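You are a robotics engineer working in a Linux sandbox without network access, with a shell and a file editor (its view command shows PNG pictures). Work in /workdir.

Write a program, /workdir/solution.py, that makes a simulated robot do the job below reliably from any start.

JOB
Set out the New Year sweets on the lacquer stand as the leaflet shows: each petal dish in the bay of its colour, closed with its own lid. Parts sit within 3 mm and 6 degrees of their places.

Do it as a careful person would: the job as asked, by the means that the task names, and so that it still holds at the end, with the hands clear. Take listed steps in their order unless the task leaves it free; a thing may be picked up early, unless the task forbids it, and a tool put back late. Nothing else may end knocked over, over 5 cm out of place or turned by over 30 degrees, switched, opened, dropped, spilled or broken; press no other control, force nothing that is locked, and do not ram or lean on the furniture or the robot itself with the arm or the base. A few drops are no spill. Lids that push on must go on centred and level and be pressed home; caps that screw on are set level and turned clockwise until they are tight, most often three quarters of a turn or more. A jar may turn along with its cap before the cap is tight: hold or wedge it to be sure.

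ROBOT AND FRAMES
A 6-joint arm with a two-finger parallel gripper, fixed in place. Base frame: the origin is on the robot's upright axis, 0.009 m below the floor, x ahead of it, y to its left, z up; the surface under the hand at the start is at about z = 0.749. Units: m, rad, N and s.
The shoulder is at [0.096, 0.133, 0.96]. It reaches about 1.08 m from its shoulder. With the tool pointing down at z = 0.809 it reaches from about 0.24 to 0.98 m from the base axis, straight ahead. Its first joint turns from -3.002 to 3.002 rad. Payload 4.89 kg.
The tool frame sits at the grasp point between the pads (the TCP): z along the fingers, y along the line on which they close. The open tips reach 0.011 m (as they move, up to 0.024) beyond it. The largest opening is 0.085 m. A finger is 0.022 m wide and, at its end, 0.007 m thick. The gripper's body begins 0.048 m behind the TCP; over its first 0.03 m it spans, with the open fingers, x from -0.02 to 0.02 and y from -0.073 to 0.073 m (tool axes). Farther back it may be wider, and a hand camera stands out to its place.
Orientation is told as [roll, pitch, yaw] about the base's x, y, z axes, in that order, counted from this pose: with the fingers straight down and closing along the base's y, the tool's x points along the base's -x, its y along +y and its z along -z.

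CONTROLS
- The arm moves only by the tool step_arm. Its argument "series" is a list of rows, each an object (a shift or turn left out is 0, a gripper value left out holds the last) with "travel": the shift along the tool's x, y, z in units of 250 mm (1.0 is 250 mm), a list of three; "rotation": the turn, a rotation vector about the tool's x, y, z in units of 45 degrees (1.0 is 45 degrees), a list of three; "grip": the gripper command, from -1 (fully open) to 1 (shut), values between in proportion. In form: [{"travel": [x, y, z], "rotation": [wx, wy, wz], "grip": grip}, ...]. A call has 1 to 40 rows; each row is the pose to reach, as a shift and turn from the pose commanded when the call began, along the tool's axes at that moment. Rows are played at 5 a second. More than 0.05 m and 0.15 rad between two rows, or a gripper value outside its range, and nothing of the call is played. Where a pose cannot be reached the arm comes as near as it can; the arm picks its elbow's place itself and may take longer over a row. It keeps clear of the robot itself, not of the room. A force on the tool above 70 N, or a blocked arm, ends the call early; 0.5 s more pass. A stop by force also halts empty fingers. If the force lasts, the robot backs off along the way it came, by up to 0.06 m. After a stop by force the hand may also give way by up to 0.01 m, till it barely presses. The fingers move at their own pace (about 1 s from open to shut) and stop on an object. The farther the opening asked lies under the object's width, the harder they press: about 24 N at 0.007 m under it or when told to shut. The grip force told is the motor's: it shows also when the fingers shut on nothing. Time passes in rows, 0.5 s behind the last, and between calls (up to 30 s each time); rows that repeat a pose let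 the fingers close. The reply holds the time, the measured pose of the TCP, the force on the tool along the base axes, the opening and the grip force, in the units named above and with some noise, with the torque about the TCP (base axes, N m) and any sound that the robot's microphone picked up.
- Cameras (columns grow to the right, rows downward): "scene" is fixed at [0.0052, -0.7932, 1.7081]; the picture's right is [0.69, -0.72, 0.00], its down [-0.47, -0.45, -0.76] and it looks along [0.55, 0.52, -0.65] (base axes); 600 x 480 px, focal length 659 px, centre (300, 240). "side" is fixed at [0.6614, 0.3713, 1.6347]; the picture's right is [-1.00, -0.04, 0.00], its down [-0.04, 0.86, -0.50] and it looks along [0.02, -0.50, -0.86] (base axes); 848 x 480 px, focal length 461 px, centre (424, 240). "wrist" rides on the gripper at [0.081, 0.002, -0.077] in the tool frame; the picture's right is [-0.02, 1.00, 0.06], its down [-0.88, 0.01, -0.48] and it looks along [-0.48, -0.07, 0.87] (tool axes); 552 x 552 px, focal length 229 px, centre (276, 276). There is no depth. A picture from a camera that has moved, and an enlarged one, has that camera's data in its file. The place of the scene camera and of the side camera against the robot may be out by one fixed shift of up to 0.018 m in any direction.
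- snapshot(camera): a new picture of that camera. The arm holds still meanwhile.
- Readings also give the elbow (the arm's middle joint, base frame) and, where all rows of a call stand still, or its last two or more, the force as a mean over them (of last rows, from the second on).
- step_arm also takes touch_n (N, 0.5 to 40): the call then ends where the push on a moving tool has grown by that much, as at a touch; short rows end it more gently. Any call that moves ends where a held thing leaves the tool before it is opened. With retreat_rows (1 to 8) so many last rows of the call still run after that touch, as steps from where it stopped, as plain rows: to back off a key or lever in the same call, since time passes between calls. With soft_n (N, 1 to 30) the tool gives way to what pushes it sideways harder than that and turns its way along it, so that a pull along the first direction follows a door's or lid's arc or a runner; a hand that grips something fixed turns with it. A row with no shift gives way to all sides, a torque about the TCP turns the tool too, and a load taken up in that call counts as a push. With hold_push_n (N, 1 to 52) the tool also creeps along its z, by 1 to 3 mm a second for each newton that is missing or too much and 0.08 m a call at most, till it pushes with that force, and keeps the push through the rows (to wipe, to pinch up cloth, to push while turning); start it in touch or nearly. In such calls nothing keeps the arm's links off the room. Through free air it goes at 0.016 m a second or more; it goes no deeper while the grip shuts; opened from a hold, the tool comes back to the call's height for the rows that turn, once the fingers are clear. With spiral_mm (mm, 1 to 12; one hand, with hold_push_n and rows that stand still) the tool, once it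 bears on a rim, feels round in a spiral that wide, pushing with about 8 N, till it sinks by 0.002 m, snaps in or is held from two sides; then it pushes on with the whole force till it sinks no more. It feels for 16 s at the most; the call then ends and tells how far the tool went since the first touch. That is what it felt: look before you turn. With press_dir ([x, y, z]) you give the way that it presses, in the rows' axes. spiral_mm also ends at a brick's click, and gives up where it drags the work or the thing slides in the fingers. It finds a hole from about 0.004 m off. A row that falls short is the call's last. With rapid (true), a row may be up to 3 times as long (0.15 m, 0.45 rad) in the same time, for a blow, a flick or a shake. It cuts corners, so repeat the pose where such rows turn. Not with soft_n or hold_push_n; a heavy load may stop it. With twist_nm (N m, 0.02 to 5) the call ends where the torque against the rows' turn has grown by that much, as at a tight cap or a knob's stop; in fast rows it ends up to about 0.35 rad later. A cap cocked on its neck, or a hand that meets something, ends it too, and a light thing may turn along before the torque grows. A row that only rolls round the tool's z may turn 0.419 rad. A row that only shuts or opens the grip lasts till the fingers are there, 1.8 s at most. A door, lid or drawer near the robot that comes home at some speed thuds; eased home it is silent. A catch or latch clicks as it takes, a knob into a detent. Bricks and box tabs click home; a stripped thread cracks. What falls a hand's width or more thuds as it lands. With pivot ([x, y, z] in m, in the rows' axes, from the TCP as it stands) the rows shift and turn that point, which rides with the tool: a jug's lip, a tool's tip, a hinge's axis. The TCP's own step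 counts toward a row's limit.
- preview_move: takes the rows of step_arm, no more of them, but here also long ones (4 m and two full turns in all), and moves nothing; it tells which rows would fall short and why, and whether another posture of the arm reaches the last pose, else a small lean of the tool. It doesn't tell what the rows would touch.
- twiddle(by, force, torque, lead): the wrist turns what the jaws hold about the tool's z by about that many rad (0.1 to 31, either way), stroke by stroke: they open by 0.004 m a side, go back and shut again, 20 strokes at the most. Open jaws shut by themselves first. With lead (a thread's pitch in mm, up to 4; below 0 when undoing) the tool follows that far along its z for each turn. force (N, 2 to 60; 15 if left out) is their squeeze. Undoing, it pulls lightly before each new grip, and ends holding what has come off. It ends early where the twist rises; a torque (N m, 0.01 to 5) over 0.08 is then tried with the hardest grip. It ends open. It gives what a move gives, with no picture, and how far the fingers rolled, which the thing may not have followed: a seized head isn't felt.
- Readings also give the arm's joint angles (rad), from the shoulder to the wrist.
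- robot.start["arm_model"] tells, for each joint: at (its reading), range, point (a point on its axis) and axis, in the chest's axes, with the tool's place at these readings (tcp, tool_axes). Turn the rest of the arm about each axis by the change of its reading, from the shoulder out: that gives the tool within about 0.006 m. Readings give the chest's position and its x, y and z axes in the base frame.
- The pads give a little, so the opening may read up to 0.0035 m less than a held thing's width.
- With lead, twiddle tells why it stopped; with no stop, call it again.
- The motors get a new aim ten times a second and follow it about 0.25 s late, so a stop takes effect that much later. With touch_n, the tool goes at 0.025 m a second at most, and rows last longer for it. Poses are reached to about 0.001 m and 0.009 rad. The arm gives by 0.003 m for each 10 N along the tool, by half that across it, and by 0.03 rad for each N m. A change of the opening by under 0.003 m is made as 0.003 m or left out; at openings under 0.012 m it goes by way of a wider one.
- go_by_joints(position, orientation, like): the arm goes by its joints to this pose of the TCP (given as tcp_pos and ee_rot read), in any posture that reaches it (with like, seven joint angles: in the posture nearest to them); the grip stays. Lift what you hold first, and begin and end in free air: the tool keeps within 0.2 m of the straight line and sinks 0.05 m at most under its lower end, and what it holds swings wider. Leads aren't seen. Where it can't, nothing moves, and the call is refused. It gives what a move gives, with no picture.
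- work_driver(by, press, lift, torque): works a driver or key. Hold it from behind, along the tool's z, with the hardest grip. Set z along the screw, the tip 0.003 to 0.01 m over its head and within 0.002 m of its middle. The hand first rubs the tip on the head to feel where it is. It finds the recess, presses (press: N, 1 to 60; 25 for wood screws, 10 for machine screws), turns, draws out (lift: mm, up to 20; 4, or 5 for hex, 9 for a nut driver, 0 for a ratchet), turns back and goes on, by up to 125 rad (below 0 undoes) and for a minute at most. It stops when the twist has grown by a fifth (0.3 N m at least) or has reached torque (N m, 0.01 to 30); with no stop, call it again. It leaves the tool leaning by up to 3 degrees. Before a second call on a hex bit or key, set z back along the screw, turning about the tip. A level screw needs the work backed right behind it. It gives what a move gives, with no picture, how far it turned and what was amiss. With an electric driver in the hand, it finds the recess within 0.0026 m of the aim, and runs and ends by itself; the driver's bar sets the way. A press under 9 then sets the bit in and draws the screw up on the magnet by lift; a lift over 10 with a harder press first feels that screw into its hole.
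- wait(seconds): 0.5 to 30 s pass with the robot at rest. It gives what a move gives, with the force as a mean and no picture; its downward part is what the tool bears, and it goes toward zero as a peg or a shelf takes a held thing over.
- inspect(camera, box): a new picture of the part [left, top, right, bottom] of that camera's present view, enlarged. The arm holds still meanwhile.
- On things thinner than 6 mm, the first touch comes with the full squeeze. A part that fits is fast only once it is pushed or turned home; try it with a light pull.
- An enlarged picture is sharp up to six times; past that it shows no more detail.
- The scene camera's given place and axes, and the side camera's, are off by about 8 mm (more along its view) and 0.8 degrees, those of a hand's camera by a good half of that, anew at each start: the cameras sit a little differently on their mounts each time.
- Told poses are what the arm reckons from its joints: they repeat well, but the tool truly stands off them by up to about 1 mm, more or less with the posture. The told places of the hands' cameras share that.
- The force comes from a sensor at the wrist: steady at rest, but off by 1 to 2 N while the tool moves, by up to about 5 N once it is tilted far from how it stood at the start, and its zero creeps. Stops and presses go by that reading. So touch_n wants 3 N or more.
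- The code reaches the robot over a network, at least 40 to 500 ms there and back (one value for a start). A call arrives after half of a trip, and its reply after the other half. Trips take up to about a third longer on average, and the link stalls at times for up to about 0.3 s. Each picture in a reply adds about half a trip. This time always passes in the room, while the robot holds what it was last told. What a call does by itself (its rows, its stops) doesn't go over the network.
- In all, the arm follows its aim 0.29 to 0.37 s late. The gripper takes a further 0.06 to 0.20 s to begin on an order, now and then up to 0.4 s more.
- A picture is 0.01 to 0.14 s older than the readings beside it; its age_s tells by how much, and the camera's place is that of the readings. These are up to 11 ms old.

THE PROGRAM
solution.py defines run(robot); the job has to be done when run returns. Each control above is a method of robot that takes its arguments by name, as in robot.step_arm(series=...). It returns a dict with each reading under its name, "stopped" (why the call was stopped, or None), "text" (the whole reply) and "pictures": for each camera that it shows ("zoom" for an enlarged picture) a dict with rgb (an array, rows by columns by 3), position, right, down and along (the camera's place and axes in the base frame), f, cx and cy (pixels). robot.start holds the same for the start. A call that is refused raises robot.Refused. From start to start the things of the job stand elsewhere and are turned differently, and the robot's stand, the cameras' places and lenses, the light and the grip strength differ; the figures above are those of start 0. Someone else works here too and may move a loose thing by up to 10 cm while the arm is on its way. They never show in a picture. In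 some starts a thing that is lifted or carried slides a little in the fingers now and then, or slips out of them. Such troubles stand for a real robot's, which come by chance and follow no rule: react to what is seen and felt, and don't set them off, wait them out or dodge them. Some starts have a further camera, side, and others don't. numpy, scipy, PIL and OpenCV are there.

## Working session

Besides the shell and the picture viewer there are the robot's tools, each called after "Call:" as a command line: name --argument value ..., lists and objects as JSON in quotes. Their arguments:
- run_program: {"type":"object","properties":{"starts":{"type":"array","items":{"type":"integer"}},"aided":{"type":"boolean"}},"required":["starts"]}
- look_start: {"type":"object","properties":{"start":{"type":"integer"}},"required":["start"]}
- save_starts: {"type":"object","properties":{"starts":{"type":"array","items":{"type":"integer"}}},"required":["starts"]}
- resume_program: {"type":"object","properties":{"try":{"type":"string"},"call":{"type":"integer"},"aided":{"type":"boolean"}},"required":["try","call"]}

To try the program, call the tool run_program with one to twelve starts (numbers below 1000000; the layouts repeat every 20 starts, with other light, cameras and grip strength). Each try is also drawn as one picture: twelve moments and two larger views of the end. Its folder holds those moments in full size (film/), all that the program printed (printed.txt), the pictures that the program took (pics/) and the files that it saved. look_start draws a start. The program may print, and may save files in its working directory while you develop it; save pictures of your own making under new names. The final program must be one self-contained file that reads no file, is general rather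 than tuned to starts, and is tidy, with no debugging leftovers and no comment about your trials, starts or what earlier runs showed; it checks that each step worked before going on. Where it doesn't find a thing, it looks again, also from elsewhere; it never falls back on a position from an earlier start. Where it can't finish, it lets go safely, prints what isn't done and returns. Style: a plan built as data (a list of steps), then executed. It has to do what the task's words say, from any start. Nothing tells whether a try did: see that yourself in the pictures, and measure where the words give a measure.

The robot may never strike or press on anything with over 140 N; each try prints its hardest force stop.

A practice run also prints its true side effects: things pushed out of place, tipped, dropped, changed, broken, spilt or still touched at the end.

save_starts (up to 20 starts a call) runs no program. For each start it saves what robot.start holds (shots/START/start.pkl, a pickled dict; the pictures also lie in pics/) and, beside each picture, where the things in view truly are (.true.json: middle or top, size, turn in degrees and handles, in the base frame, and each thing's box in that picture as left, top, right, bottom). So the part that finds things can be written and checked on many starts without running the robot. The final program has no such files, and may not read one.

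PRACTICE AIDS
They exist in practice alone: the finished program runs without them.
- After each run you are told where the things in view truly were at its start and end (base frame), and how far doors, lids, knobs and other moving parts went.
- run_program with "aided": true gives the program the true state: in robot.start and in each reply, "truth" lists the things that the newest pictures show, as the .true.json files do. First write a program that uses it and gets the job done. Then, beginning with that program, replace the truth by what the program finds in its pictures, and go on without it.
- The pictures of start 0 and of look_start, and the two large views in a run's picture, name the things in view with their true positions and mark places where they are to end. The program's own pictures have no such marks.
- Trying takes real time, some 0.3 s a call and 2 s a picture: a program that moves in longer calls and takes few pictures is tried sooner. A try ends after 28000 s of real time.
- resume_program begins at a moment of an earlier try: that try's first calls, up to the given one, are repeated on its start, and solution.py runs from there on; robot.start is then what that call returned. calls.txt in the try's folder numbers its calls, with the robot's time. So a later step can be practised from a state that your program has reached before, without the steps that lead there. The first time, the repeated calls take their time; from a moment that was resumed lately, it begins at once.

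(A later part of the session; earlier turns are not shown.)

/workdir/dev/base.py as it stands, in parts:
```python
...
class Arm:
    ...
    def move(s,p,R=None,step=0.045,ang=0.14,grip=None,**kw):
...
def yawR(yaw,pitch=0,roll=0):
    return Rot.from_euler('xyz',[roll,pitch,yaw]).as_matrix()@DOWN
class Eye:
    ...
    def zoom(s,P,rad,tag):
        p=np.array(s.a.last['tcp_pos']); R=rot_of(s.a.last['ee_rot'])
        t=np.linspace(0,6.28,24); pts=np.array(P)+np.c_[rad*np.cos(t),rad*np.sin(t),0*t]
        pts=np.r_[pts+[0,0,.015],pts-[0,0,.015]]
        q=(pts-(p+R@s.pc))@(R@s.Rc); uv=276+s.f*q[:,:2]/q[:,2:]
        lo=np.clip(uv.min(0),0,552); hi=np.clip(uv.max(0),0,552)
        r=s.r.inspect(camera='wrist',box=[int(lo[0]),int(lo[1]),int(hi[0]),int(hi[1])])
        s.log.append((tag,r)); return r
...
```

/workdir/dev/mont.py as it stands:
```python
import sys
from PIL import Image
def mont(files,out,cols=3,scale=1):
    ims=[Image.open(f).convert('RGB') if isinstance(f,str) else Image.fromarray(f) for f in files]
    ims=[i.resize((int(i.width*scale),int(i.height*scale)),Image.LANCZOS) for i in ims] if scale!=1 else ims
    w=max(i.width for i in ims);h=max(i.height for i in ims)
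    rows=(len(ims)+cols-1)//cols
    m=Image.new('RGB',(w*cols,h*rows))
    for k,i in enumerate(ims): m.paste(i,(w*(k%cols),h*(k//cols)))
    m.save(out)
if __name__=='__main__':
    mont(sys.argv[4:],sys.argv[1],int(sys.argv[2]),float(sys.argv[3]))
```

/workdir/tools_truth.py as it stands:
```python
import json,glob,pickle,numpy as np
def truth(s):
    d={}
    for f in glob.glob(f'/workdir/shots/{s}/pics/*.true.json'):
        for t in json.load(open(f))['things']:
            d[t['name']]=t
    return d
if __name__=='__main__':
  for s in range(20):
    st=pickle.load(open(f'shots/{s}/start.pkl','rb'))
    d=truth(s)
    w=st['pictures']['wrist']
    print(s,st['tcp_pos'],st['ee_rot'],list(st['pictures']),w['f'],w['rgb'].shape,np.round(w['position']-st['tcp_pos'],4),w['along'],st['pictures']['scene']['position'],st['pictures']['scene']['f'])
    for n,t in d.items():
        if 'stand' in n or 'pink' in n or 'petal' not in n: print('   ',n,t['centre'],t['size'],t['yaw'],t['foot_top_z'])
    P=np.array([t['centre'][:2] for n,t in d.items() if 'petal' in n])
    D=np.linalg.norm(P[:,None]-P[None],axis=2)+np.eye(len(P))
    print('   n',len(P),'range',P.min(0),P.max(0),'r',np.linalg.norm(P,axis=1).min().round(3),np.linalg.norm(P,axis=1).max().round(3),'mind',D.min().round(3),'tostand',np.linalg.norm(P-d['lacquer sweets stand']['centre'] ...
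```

View /tmp/a.png

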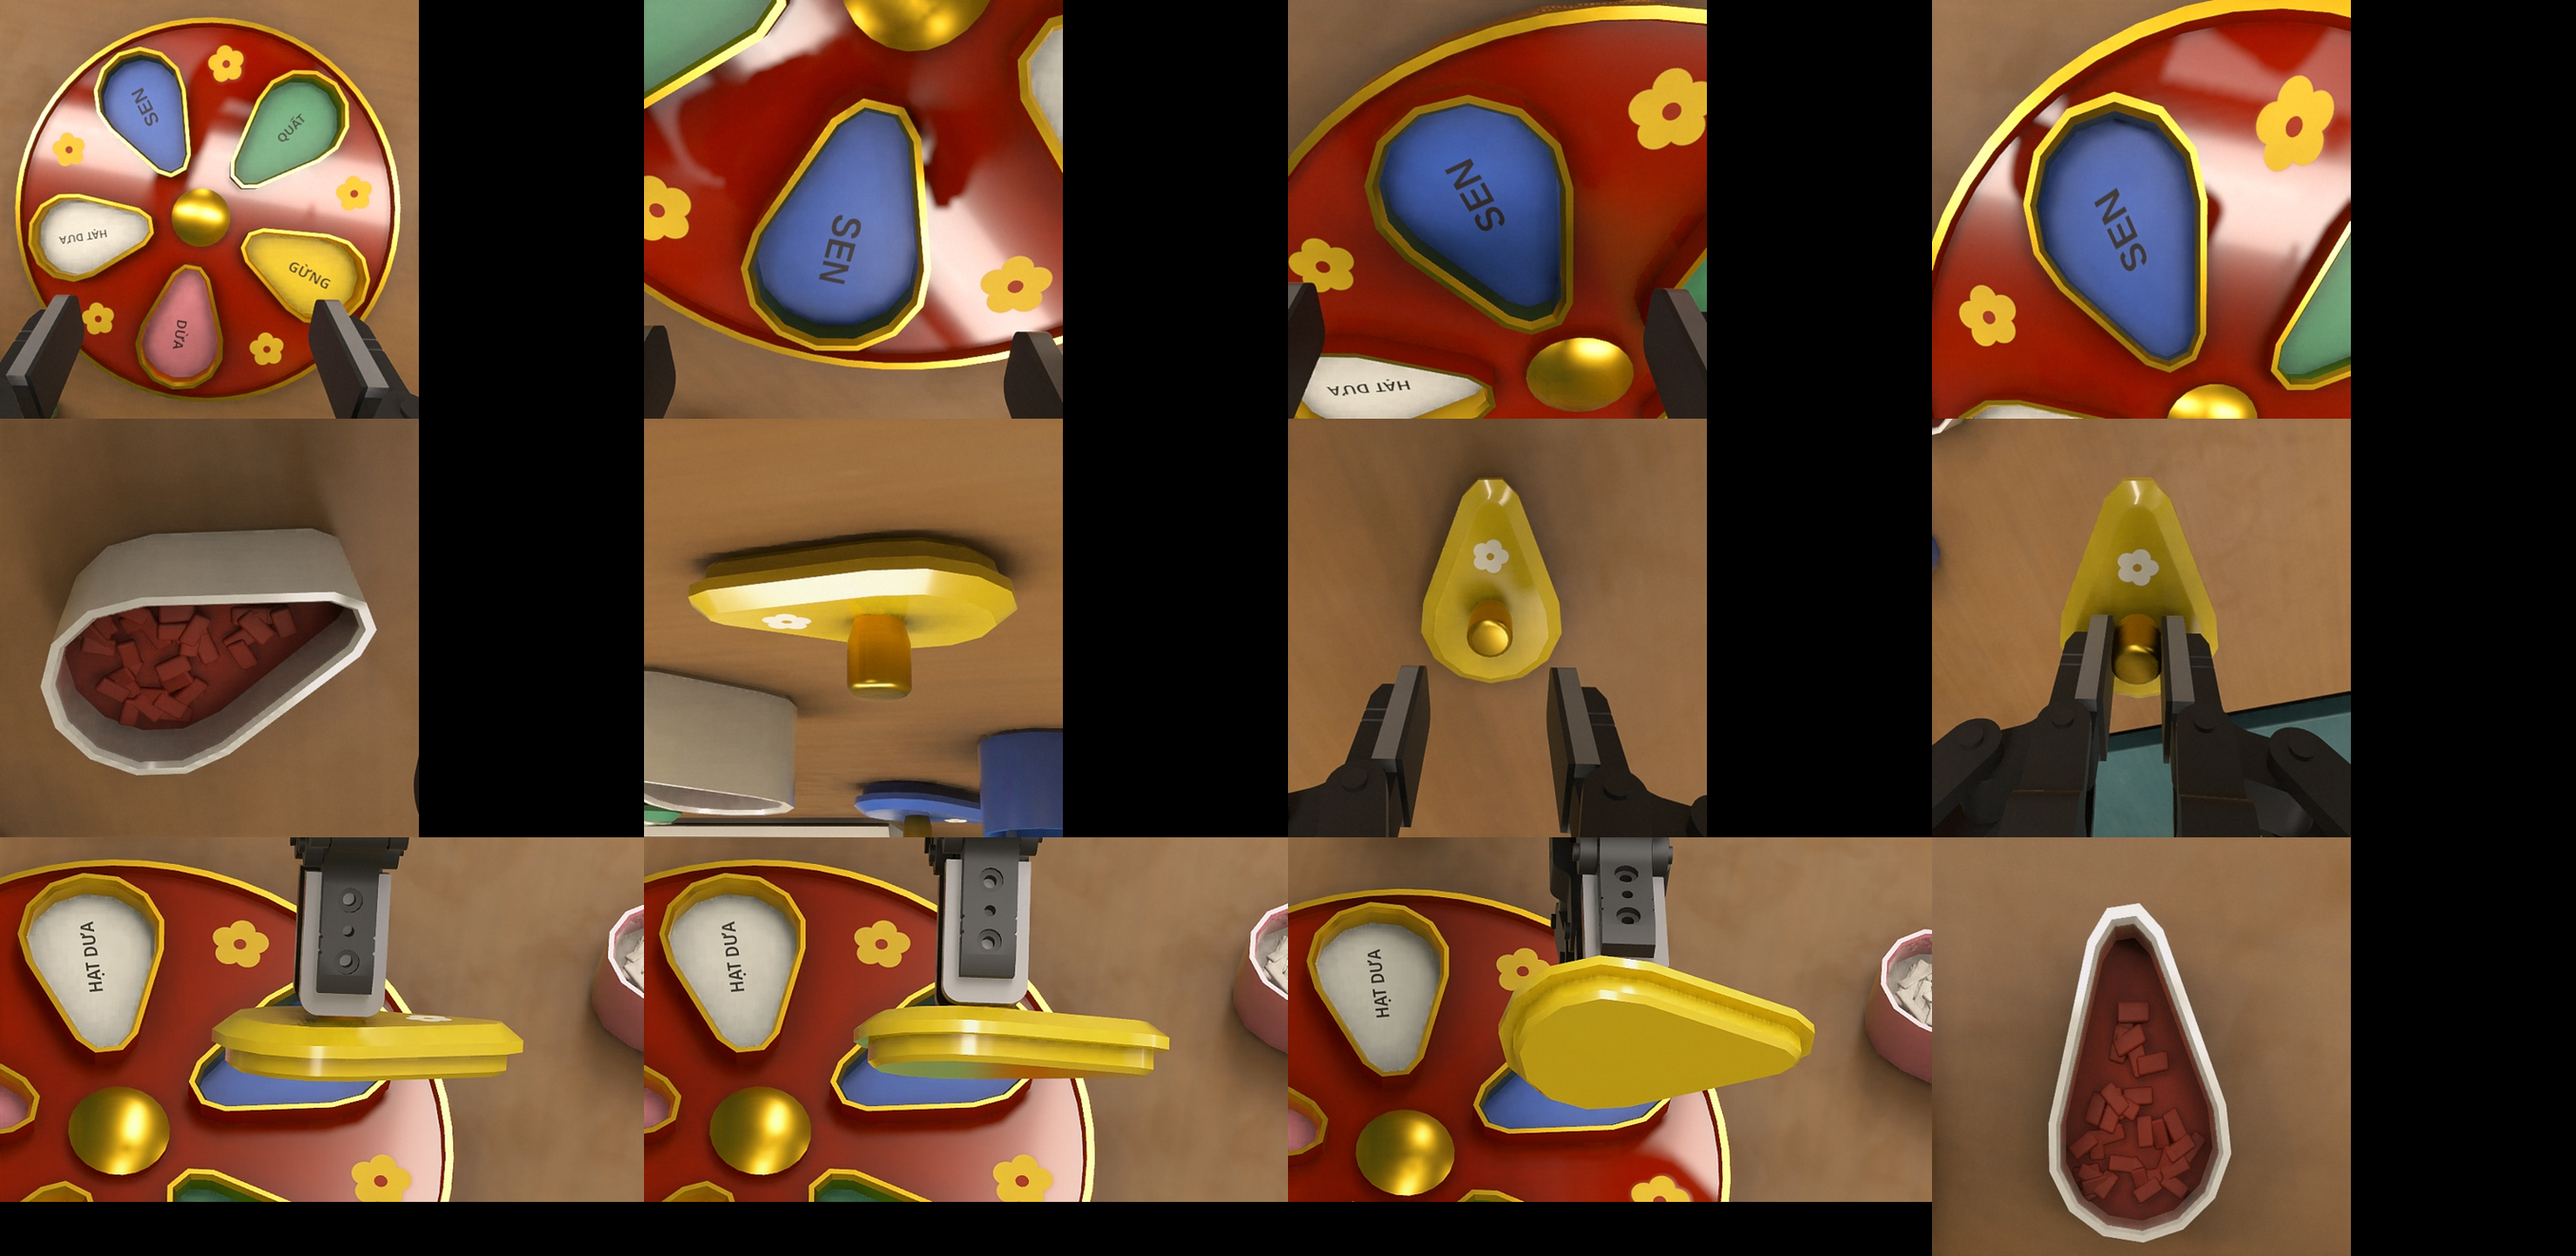

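```bash
cd /workdir; cat > dev/geo1.py <<'E'
import pickle,sys,numpy as np,cv2
sys.path.insert(0,'dev')
from mont import mont
from scipy.spatial.transform import Rotation as Rot
from scipy.optimize import least_squares
L=pickle.load(open('runs/003_start0/out.pkl','rb'))
pics=[r['pictures']['zoom'] for t,r in L]
def pose(p,he):
    R=np.array([p['right'],p['down'],p['along']]).T
    return p['position']+R@he[:3],R@Rot.from_rotvec(he[3:6]).as_matrix()
def proj(p,X,he):
    c,R=pose(p,he); q=(X-c)@R
    n=q[...,:2]/q[...,2:]
    if len(he)>6: n=n*(1+he[6]+he[7]*(n**2).sum(-1,keepdims=True))
    return p['f']*n+[p['cx']-.5,p['cy']-.5]
def flowers(x):
    a=x[3]+np.arange(5)*2*np.pi/5
    return np.c_[x[0]+x[4]*np.cos(a),x[1]+x[4]*np.sin(a),np.full(5,x[2])]
def ortho(p,he,c,yaw,half,res):
    g=np.arange(-half,half,res)+res/2; X,Y=np.meshgrid(g,-g)
    P=np.stack([X,Y,0*X],-1)@Rot.from_euler('z',yaw).as_matrix().T+c
    uv=proj(p,P,he).astype(np.float32)
    return cv2.remap(p['rgb'],uv[...,0],uv[...,1],cv2.INTER_CUBIC)
if __name__=='__main__':
    x0=np.array([.655,-.121,.766,np.radians(-99-90),.103])
    obs=[]
    for i in range(16):
        p=pics[i]; im=p['rgb'].astype(float)
        m=((im[...,1]-im[...,2])>70)&(im[...,0]>150)
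        cs,h=cv2.findContours(m.astype(np.uint8),cv2.RETR_CCOMP,cv2.CHAIN_APPROX_NONE)
        holes=[]
        for c,hh in zip(cs,h[0]):
            if hh[3]>=0 and 12<cv2.contourArea(c)<900 and cv2.contourArea(cs[hh[3]])>8*cv2.contourArea(c):
                M=cv2.moments(c); holes.append((M['m10']/M['m00'],M['m01']/M['m00']))
        if not holes: continue
        holes=np.array(holes)
        for k,uv in enumerate(proj(p,flowers(x0),np.zeros(6))):
            d=np.linalg.norm(holes-uv,axis=1)
            if d.min()<p['f']*0.07: obs.append((i,k,holes[d.argmin()]))
    print(len(obs))
    for n in (8,6):
        f=lambda v:np.concatenate([proj(pics[i],flowers(v[:5])[k],v[5:])-uv for i,k,uv in obs])
        r=least_squares(f,np.r_[x0,np.zeros(n)],loss='soft_l1')
        print(r.x.round(5),np.sqrt((r.fun**2).mean()),np.abs(r.fun).max())
    res=r.fun.reshape(-1,2)
    for i in range(16):
        print(i,round(pics[i]['f']),[tuple(res[j].round(1).tolist()) for j,o in enumerate(obs) if o[0]==i])
    np.save('dev/cal0.npy',r.x)
E
python3 dev/geo1.py
```

```text
55
[ 6.5539e-01 -1.2080e-01  7.6599e-01 -3.3008e+00  1.0936e-01 -8.0000e-04
  5.1000e-04 -9.0000e-03 -4.5200e-03  3.4000e-03  2.4600e-03  7.1000e-04
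  1.2000e-04] 0.2286104184911455 0.5986081808540007
[ 6.55390e-01 -1.20800e-01  7.66000e-01 -3.30078e+00  1.09370e-01
 -7.90000e-04  4.80000e-04 -8.88000e-03 -4.69000e-03  3.38000e-03
  2.45000e-03] 0.2295753487109341 0.6075676885117218
0 451 [(-0.1, 0.3), (-0.1, 0.2), (-0.1, 0.2), (-0.0, 0.3), (-0.2, 0.3)]
1 440 [(-0.2, -0.2), (-0.5, -0.1), (-0.3, 0.2), (-0.1, 0.0), (0.1, -0.0)]
2 412 [(-0.1, -0.3), (-0.0, -0.2), (-0.2, -0.4), (-0.0, -0.2), (0.0, -0.4)]
3 366 [(-0.1, -0.1), (0.1, 0.2), (0.3, 0.2), (0.5, -0.2)]
4 352 [(-0.1, 0.3), (-0.2, 0.2), (-0.1, 0.2), (0.0, 0.0)]
5 309 [(0.2, 0.1), (-0.2, 0.1), (0.3, 0.1), (0.0, -0.0)]
6 310 [(0.1, -0.2), (0.3, -0.3), (0.1, -0.2), (0.1, -0.3)]
7 310 [(-0.0, -0.1), (0.0, -0.4), (0.1, -0.1), (0.1, -0.2)]
8 311 [(-0.2, -0.1), (0.1, -0.0), (-0.2, -0.0), (-0.1, -0.0)]
9 310 [(0.3, 0.2), (0.2, 0.1), (0.1, 0.4), (0.5, 0.6)]
10 645 [(-0.4, 0.0), (-0.6, 0.1)]
11 641 [(0.0, 0.1), (0.3, -0.2)]
12 626 [(0.5, -0.2), (-0.1, -0.1)]
13 505 [(0.3, 0.2), (0.3, 0.2)]
14 641 [(-0.2, 0.1), (-0.2, 0.3)]
15 645 [(0.1, -0.6), (-0.1, -0.2)]
```

```bash
cd /workdir; cat > dev/geo2.py <<'E'
from geo1 import *
v=np.load('dev/cal0.npy'); he=v[5:]
def grad(im):
    g=cv2.GaussianBlur(im.astype(np.float32),(0,0),2)
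    return np.sqrt(np.sqrt((cv2.Sobel(g,-1,1,0)**2+cv2.Sobel(g,-1,0,1)**2).sum(-1)))
def sweep(ids,c,yaw,zs):
    out=[]
    for z in zs:
        G=np.array([grad(ortho(pics[i],he,np.r_[c,z],yaw,.055,.0002)) for i in ids])
        out.append((np.sort(G,0)[1]**3).mean())
    out=np.array(out)
    print([(round(zs[i],4),round(float(out[i]),1)) for i in range(1,len(zs)-1) if out[i]>out[i-1] and out[i]>out[i+1]])
    return zs[out.argmax()]
def grid(im):
    im=im.copy()
    for k in range(0,1101,100):
        cv2.line(im,(k,0),(k,15),(0,255,255)); cv2.line(im,(0,k),(15,k),(0,255,255))
    return im[200:900]
a=v[3]+np.pi/5; cb=v[:2]+.078*np.array([np.cos(a),np.sin(a)])
z=sweep(range(10,16),cb,a,np.arange(.764,.78,.0002)); A=ortho(pics[13],he,np.r_[cb,z],a,.055,.0001)
z=sweep(range(16,22),[.673,.098],np.radians(4),np.arange(.77,.79,.0002)); B=ortho(pics[19],he,np.r_[.673,.098,z],np.radians(4),.055,.0001)
z=sweep([22,23,25,26,27],[.579,.211],np.radians(62),np.arange(.752,.783,.0002)); C=ortho(pics[25],he,np.r_[.579,.211,.7585],np.radians(62),.055,.0001)
D=cv2.resize(pics[31]['rgb'][170:380,260:710],None,fx=2.4,fy=2.4,interpolation=cv2.INTER_CUBIC)
mont([grid(A),grid(B),grid(C),D],'/tmp/a.png',2)
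E
python3 dev/geo2.py
```

```text
[(np.float64(0.7662), 53.0), (np.float64(0.7698), 55.1), (np.float64(0.7736), 46.3), (np.float64(0.7762), 70.1)]
[(np.float64(0.7746), 17.3), (np.float64(0.7868), 64.5)]
[(np.float64(0.7586), 33.8), (np.float64(0.7634), 18.6), (np.float64(0.7686), 10.8), (np.float64(0.7734), 10.6), (np.float64(0.7796), 12.7), (np.float64(0.7816), 11.9)]
```

View /tmp/a.png

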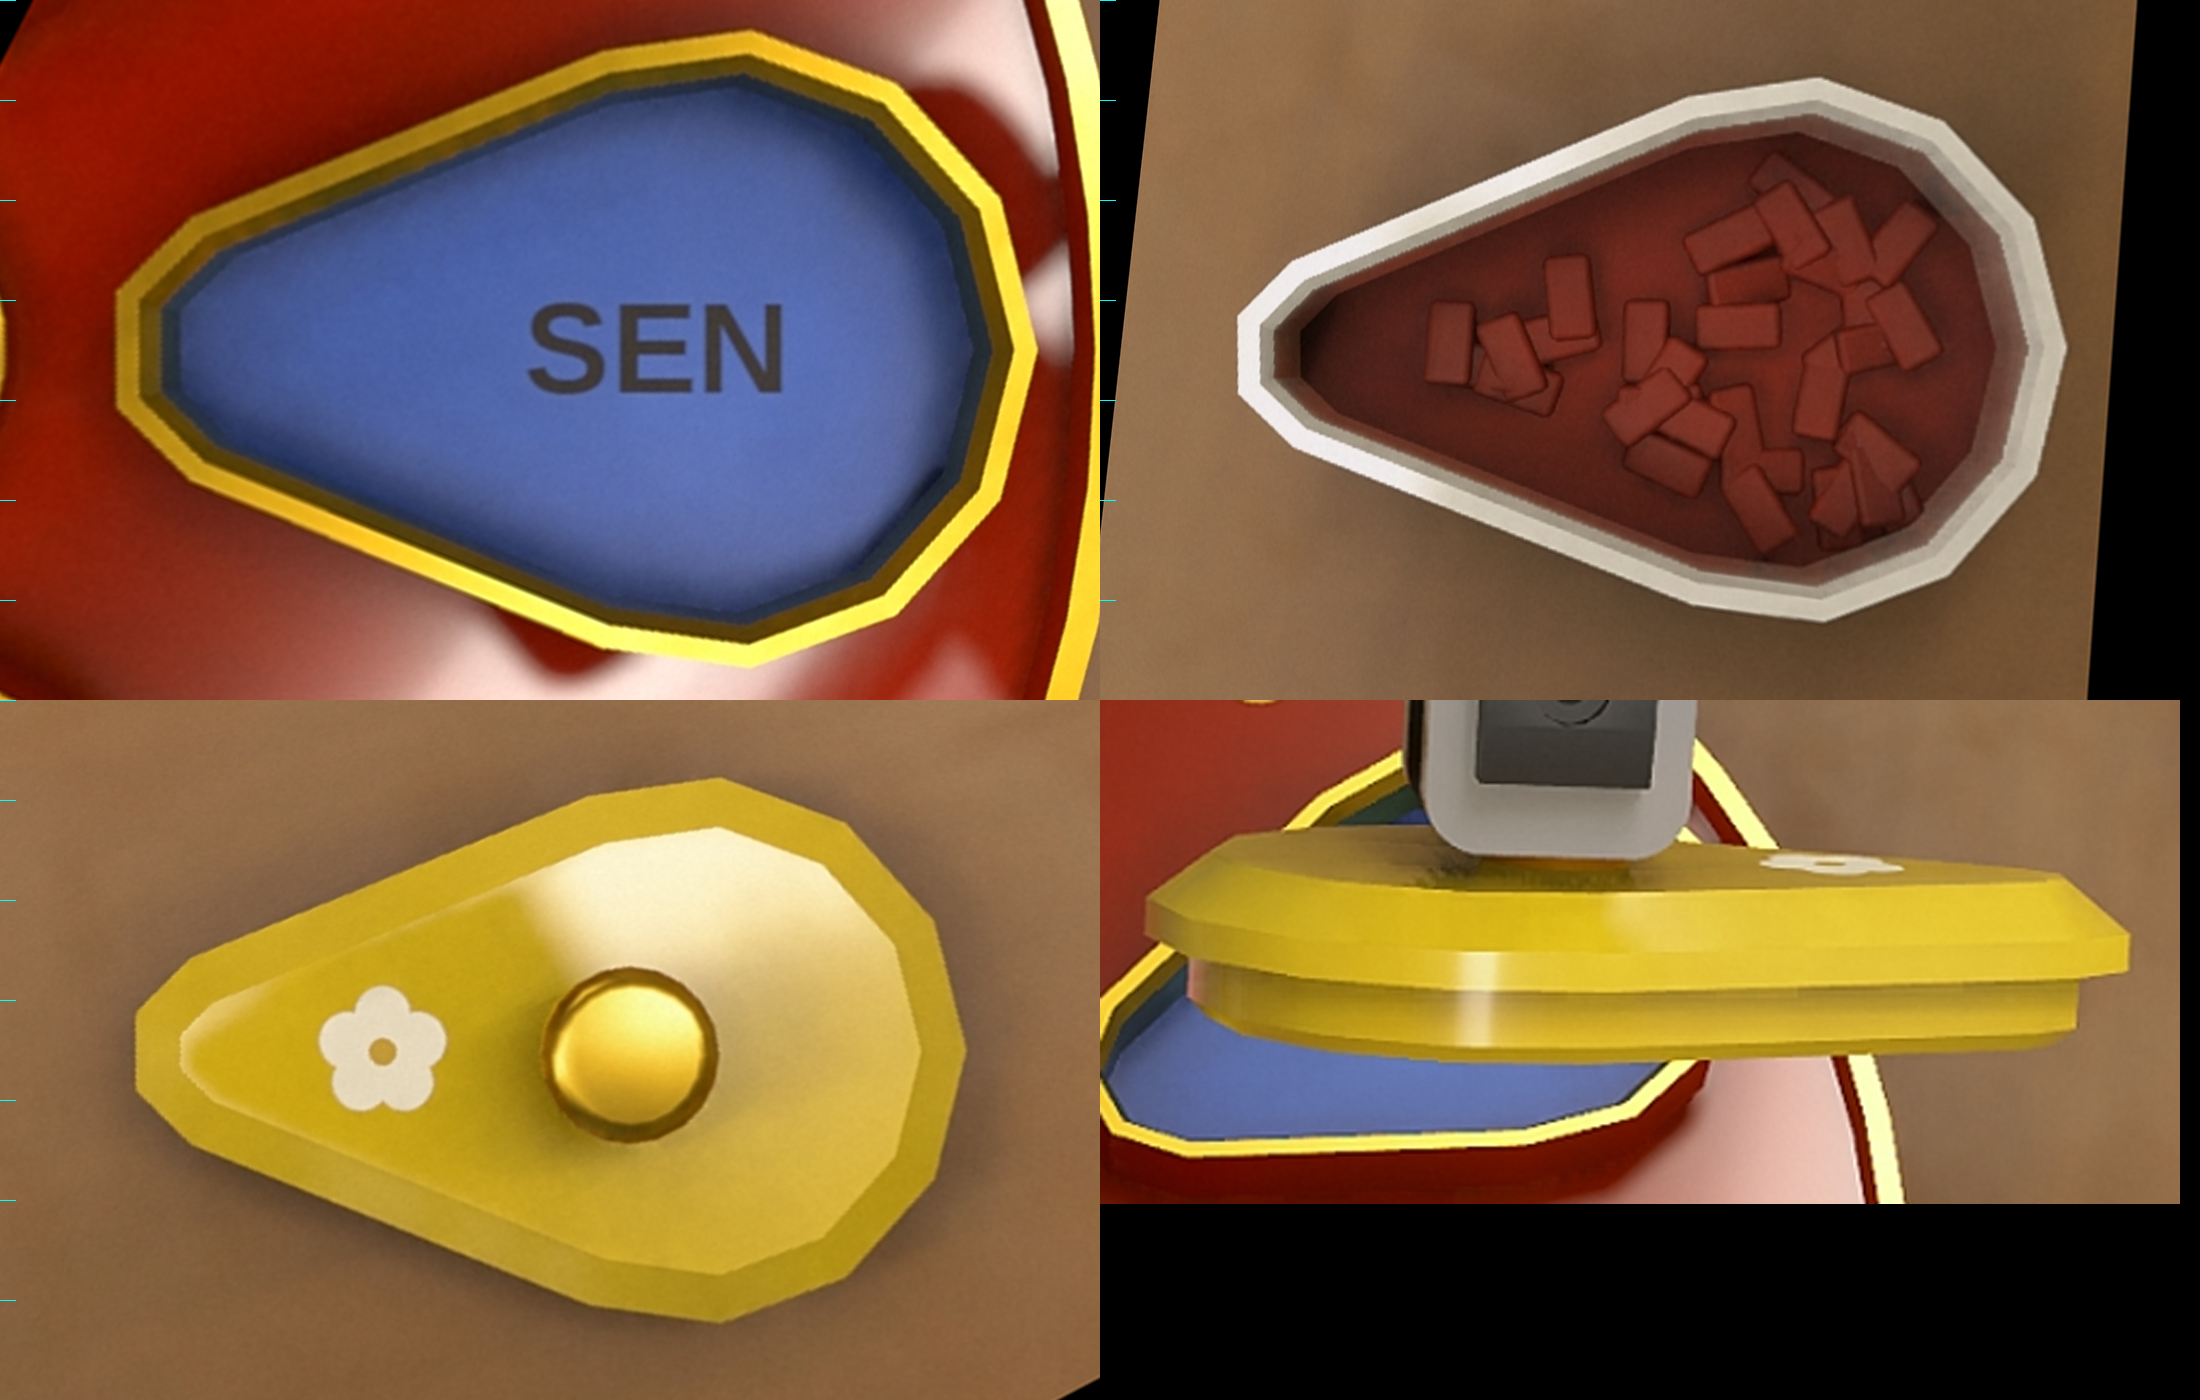

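```bash
cd /workdir; cat > dev/geo3.py <<'E'
from geo1 import *
v=np.load('dev/cal0.npy'); he=v[5:]
a=v[3]+np.pi
A=ortho(pics[0],he,np.r_[v[:2],.766],a,.15,.00025)
cv2.imwrite('/tmp/a.png',A[...,::-1])
st=pickle.load(open('shots/0/start.pkl','rb'))['pictures']
def ray(p,u,v): 
    d=p['along']+p['right']*(u-p['cx'])/p['f']+p['down']*(v-p['cy'])/p['f']; return p['position'],d/np.linalg.norm(d)
for s,d in [((402,66),(125,205)),((562,160),(254,30)),((474,301),(348,140)),((340,191),(270,300))]:
    M=np.zeros((3,3));b=np.zeros(3)
    for o,e in (ray(st['scene'],*s),ray(st['side'],*d)):
        Q=np.eye(3)-np.outer(e,e);M+=Q;b+=Q@o
    print(np.linalg.solve(M,b).round(3))
sys.path.insert(0,'.')
from tools_truth import truth
H=np.array([(41.5,0),(38.4,13),(29.7,22.7),(17,27.2),(3.9,25.4),(-36,9.2),(-41.5,3.8)])/1000
O=np.r_[H,H[:0:-1]*[1,-1]]
for s in range(20):
    T={n:t for n,t in truth(s).items() if 'petal' in n}; out=[]
    def W(t,P):
        k=t['size'][0]/.083;y=np.radians(t['yaw']);return (P*k)@np.array([[np.cos(y),np.sin(y)],[-np.sin(y),np.cos(y)]])+t['centre'][:2]
    for n,t in T.items():
        if 'dish' not in n: continue
        F=W(t,np.array([[x,y] for x in (.004,.015,.026) for y in (-.0272,.0272)]))
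        out.append(min((round(min(-cv2.pointPolygonTest((W(u,O)*1000).astype(np.float32),tuple(f*1000),True) for f in F)),n[:2],m[-4:]) for m,u in T.items() if m!=n))
    print(s,sorted(out)[:2])
E
python3 dev/geo3.py
```

```text
[ 1.146 -0.015  1.048]
[ 1.045 -0.448  1.046]
[ 0.891 -0.412  0.773]
[0.993 0.021 0.77 ]
0 [(49, 'gr', ' lid'), (71, 'ye', ' lid')]
1 [(39, 'ye', 'dish'), (42, 'pi', 'dish')]
2 [(51, 'bl', ' lid'), (71, 'ye', ' lid')]
3 [(57, 'wh', ' lid'), (62, 'pi', 'dish')]
4 [(38, 'gr', ' lid'), (68, 'pi', ' lid')]
5 [(20, 'gr', 'dish'), (41, 'bl', 'dish')]
6 [(32, 'wh', 'dish'), (48, 'ye', 'dish')]
7 [(35, 'bl', 'dish'), (37, 'pi', 'dish')]
8 [(45, 'bl', ' lid'), (66, 'gr', 'dish')]
9 [(56, 'bl', ' lid'), (58, 'wh', ' lid')]
10 [(28, 'ye', ' lid'), (55, 'wh', 'dish')]
11 [(42, 'wh', 'dish'), (48, 'pi', 'dish')]
12 [(70, 'wh', 'dish'), (86, 'pi', 'dish')]
13 [(42, 'gr', 'dish'), (55, 'ye', ' lid')]
14 [(28, 'bl', ' lid'), (58, 'wh', ' lid')]
15 [(52, 'wh', ' lid'), (62, 'pi', ' lid')]
16 [(69, 'bl', ' lid'), (85, 'pi', ' lid')]
17 [(62, 'bl', ' lid'), (65, 'ye', 'dish')]
18 [(75, 'bl', 'dish'), (83, 'pi', 'dish')]
19 [(35, 'bl', 'dish'), (50, 'wh', 'dish')]
```

View /tmp/a.png

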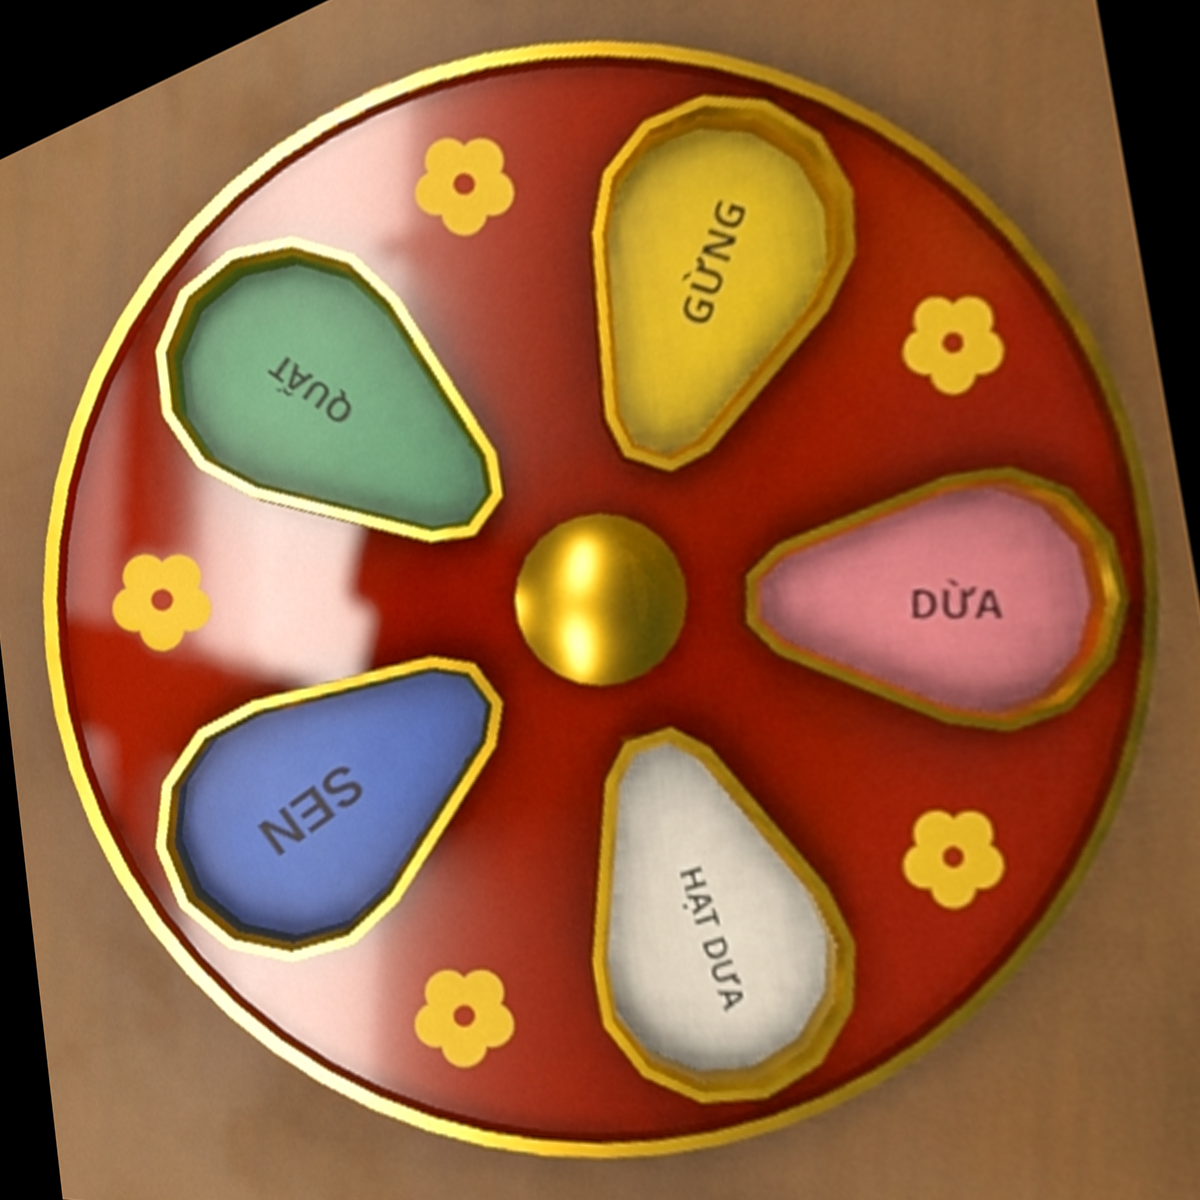

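```bash
cd /workdir; cat > dev/collect.py <<'E'
def run(robot):
    a=Arm(robot); e=Eye(robot,a); T={t['name']:t for t in robot.start['truth']}
    o=np.array([.06,0,0]); S=np.array(T['lacquer sweets stand']['centre']); z0=T['lacquer sweets stand']['foot_top_z'][0]
    phi=np.arctan2(S[1],S[0]-.06); Rz=lambda y:Rot.from_euler('z',y).as_matrix()
    def go(p,R,**k):
        r=a.move(p,R,**k)
        if r['stopped']: print(r['text'])
        a.last=robot.wait(seconds=0.5)
    go([a.p[0],a.p[1],max(a.p[2],z0+.32)],a.R)
    for yaw,pitch,off in [(0,0,(-.04,0,.3)),(-100,0,(-.02,0,.24)),(-50,-15,(-.06,0,.24)),(0,22,(0.02,0,.24)),(100,0,(-.02,0,.24))]:
        y=phi+np.radians(yaw); R=yawR(y,np.radians(pitch))
        go(S+Rz(y)@off-R@e.pc,R); e.zoom(S,.155,'stand')
    for rad,da,pitch in [(.48,.55,0),(.48,0,0),(.48,-.55,0),(.72,-.45,-8),(.72,0,-8),(.72,.45,-8)]:
        y=phi+da
        go(o+Rz(y)@[rad,0,z0+.33],yawR(y,np.radians(pitch)))
        r=robot.snapshot(camera='wrist'); e.log.append(('survey',r))
        for t in r['truth']: T[t['name']]=t
    rng=np.random.default_rng(int(S[0]*1e3))
    parts=sorted([t for n,t in T.items() if 'petal' in n],key=lambda t:-np.arctan2(t['centre'][1],t['centre'][0]))
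    for t in parts:
        P=np.array(t['centre']); y=np.arctan2(P[1],P[0]-.06)+rng.uniform(-.6,.6)
        if np.linalg.norm((P-o)[:2])>.89: continue
        go([P[0],P[1],z0+.11],yawR(y),grip=-.6 if 'dish' in t['name'] else -.2); e.zoom(P,.06,t['name'])
    pickle.dump(e.log,open('out.pkl','wb'))
E
cat dev/base.py dev/collect.py > solution.py; df -h /workdir | tail -1
```

```text
/dev/vda        252G  1.6G   80G   2% /
```

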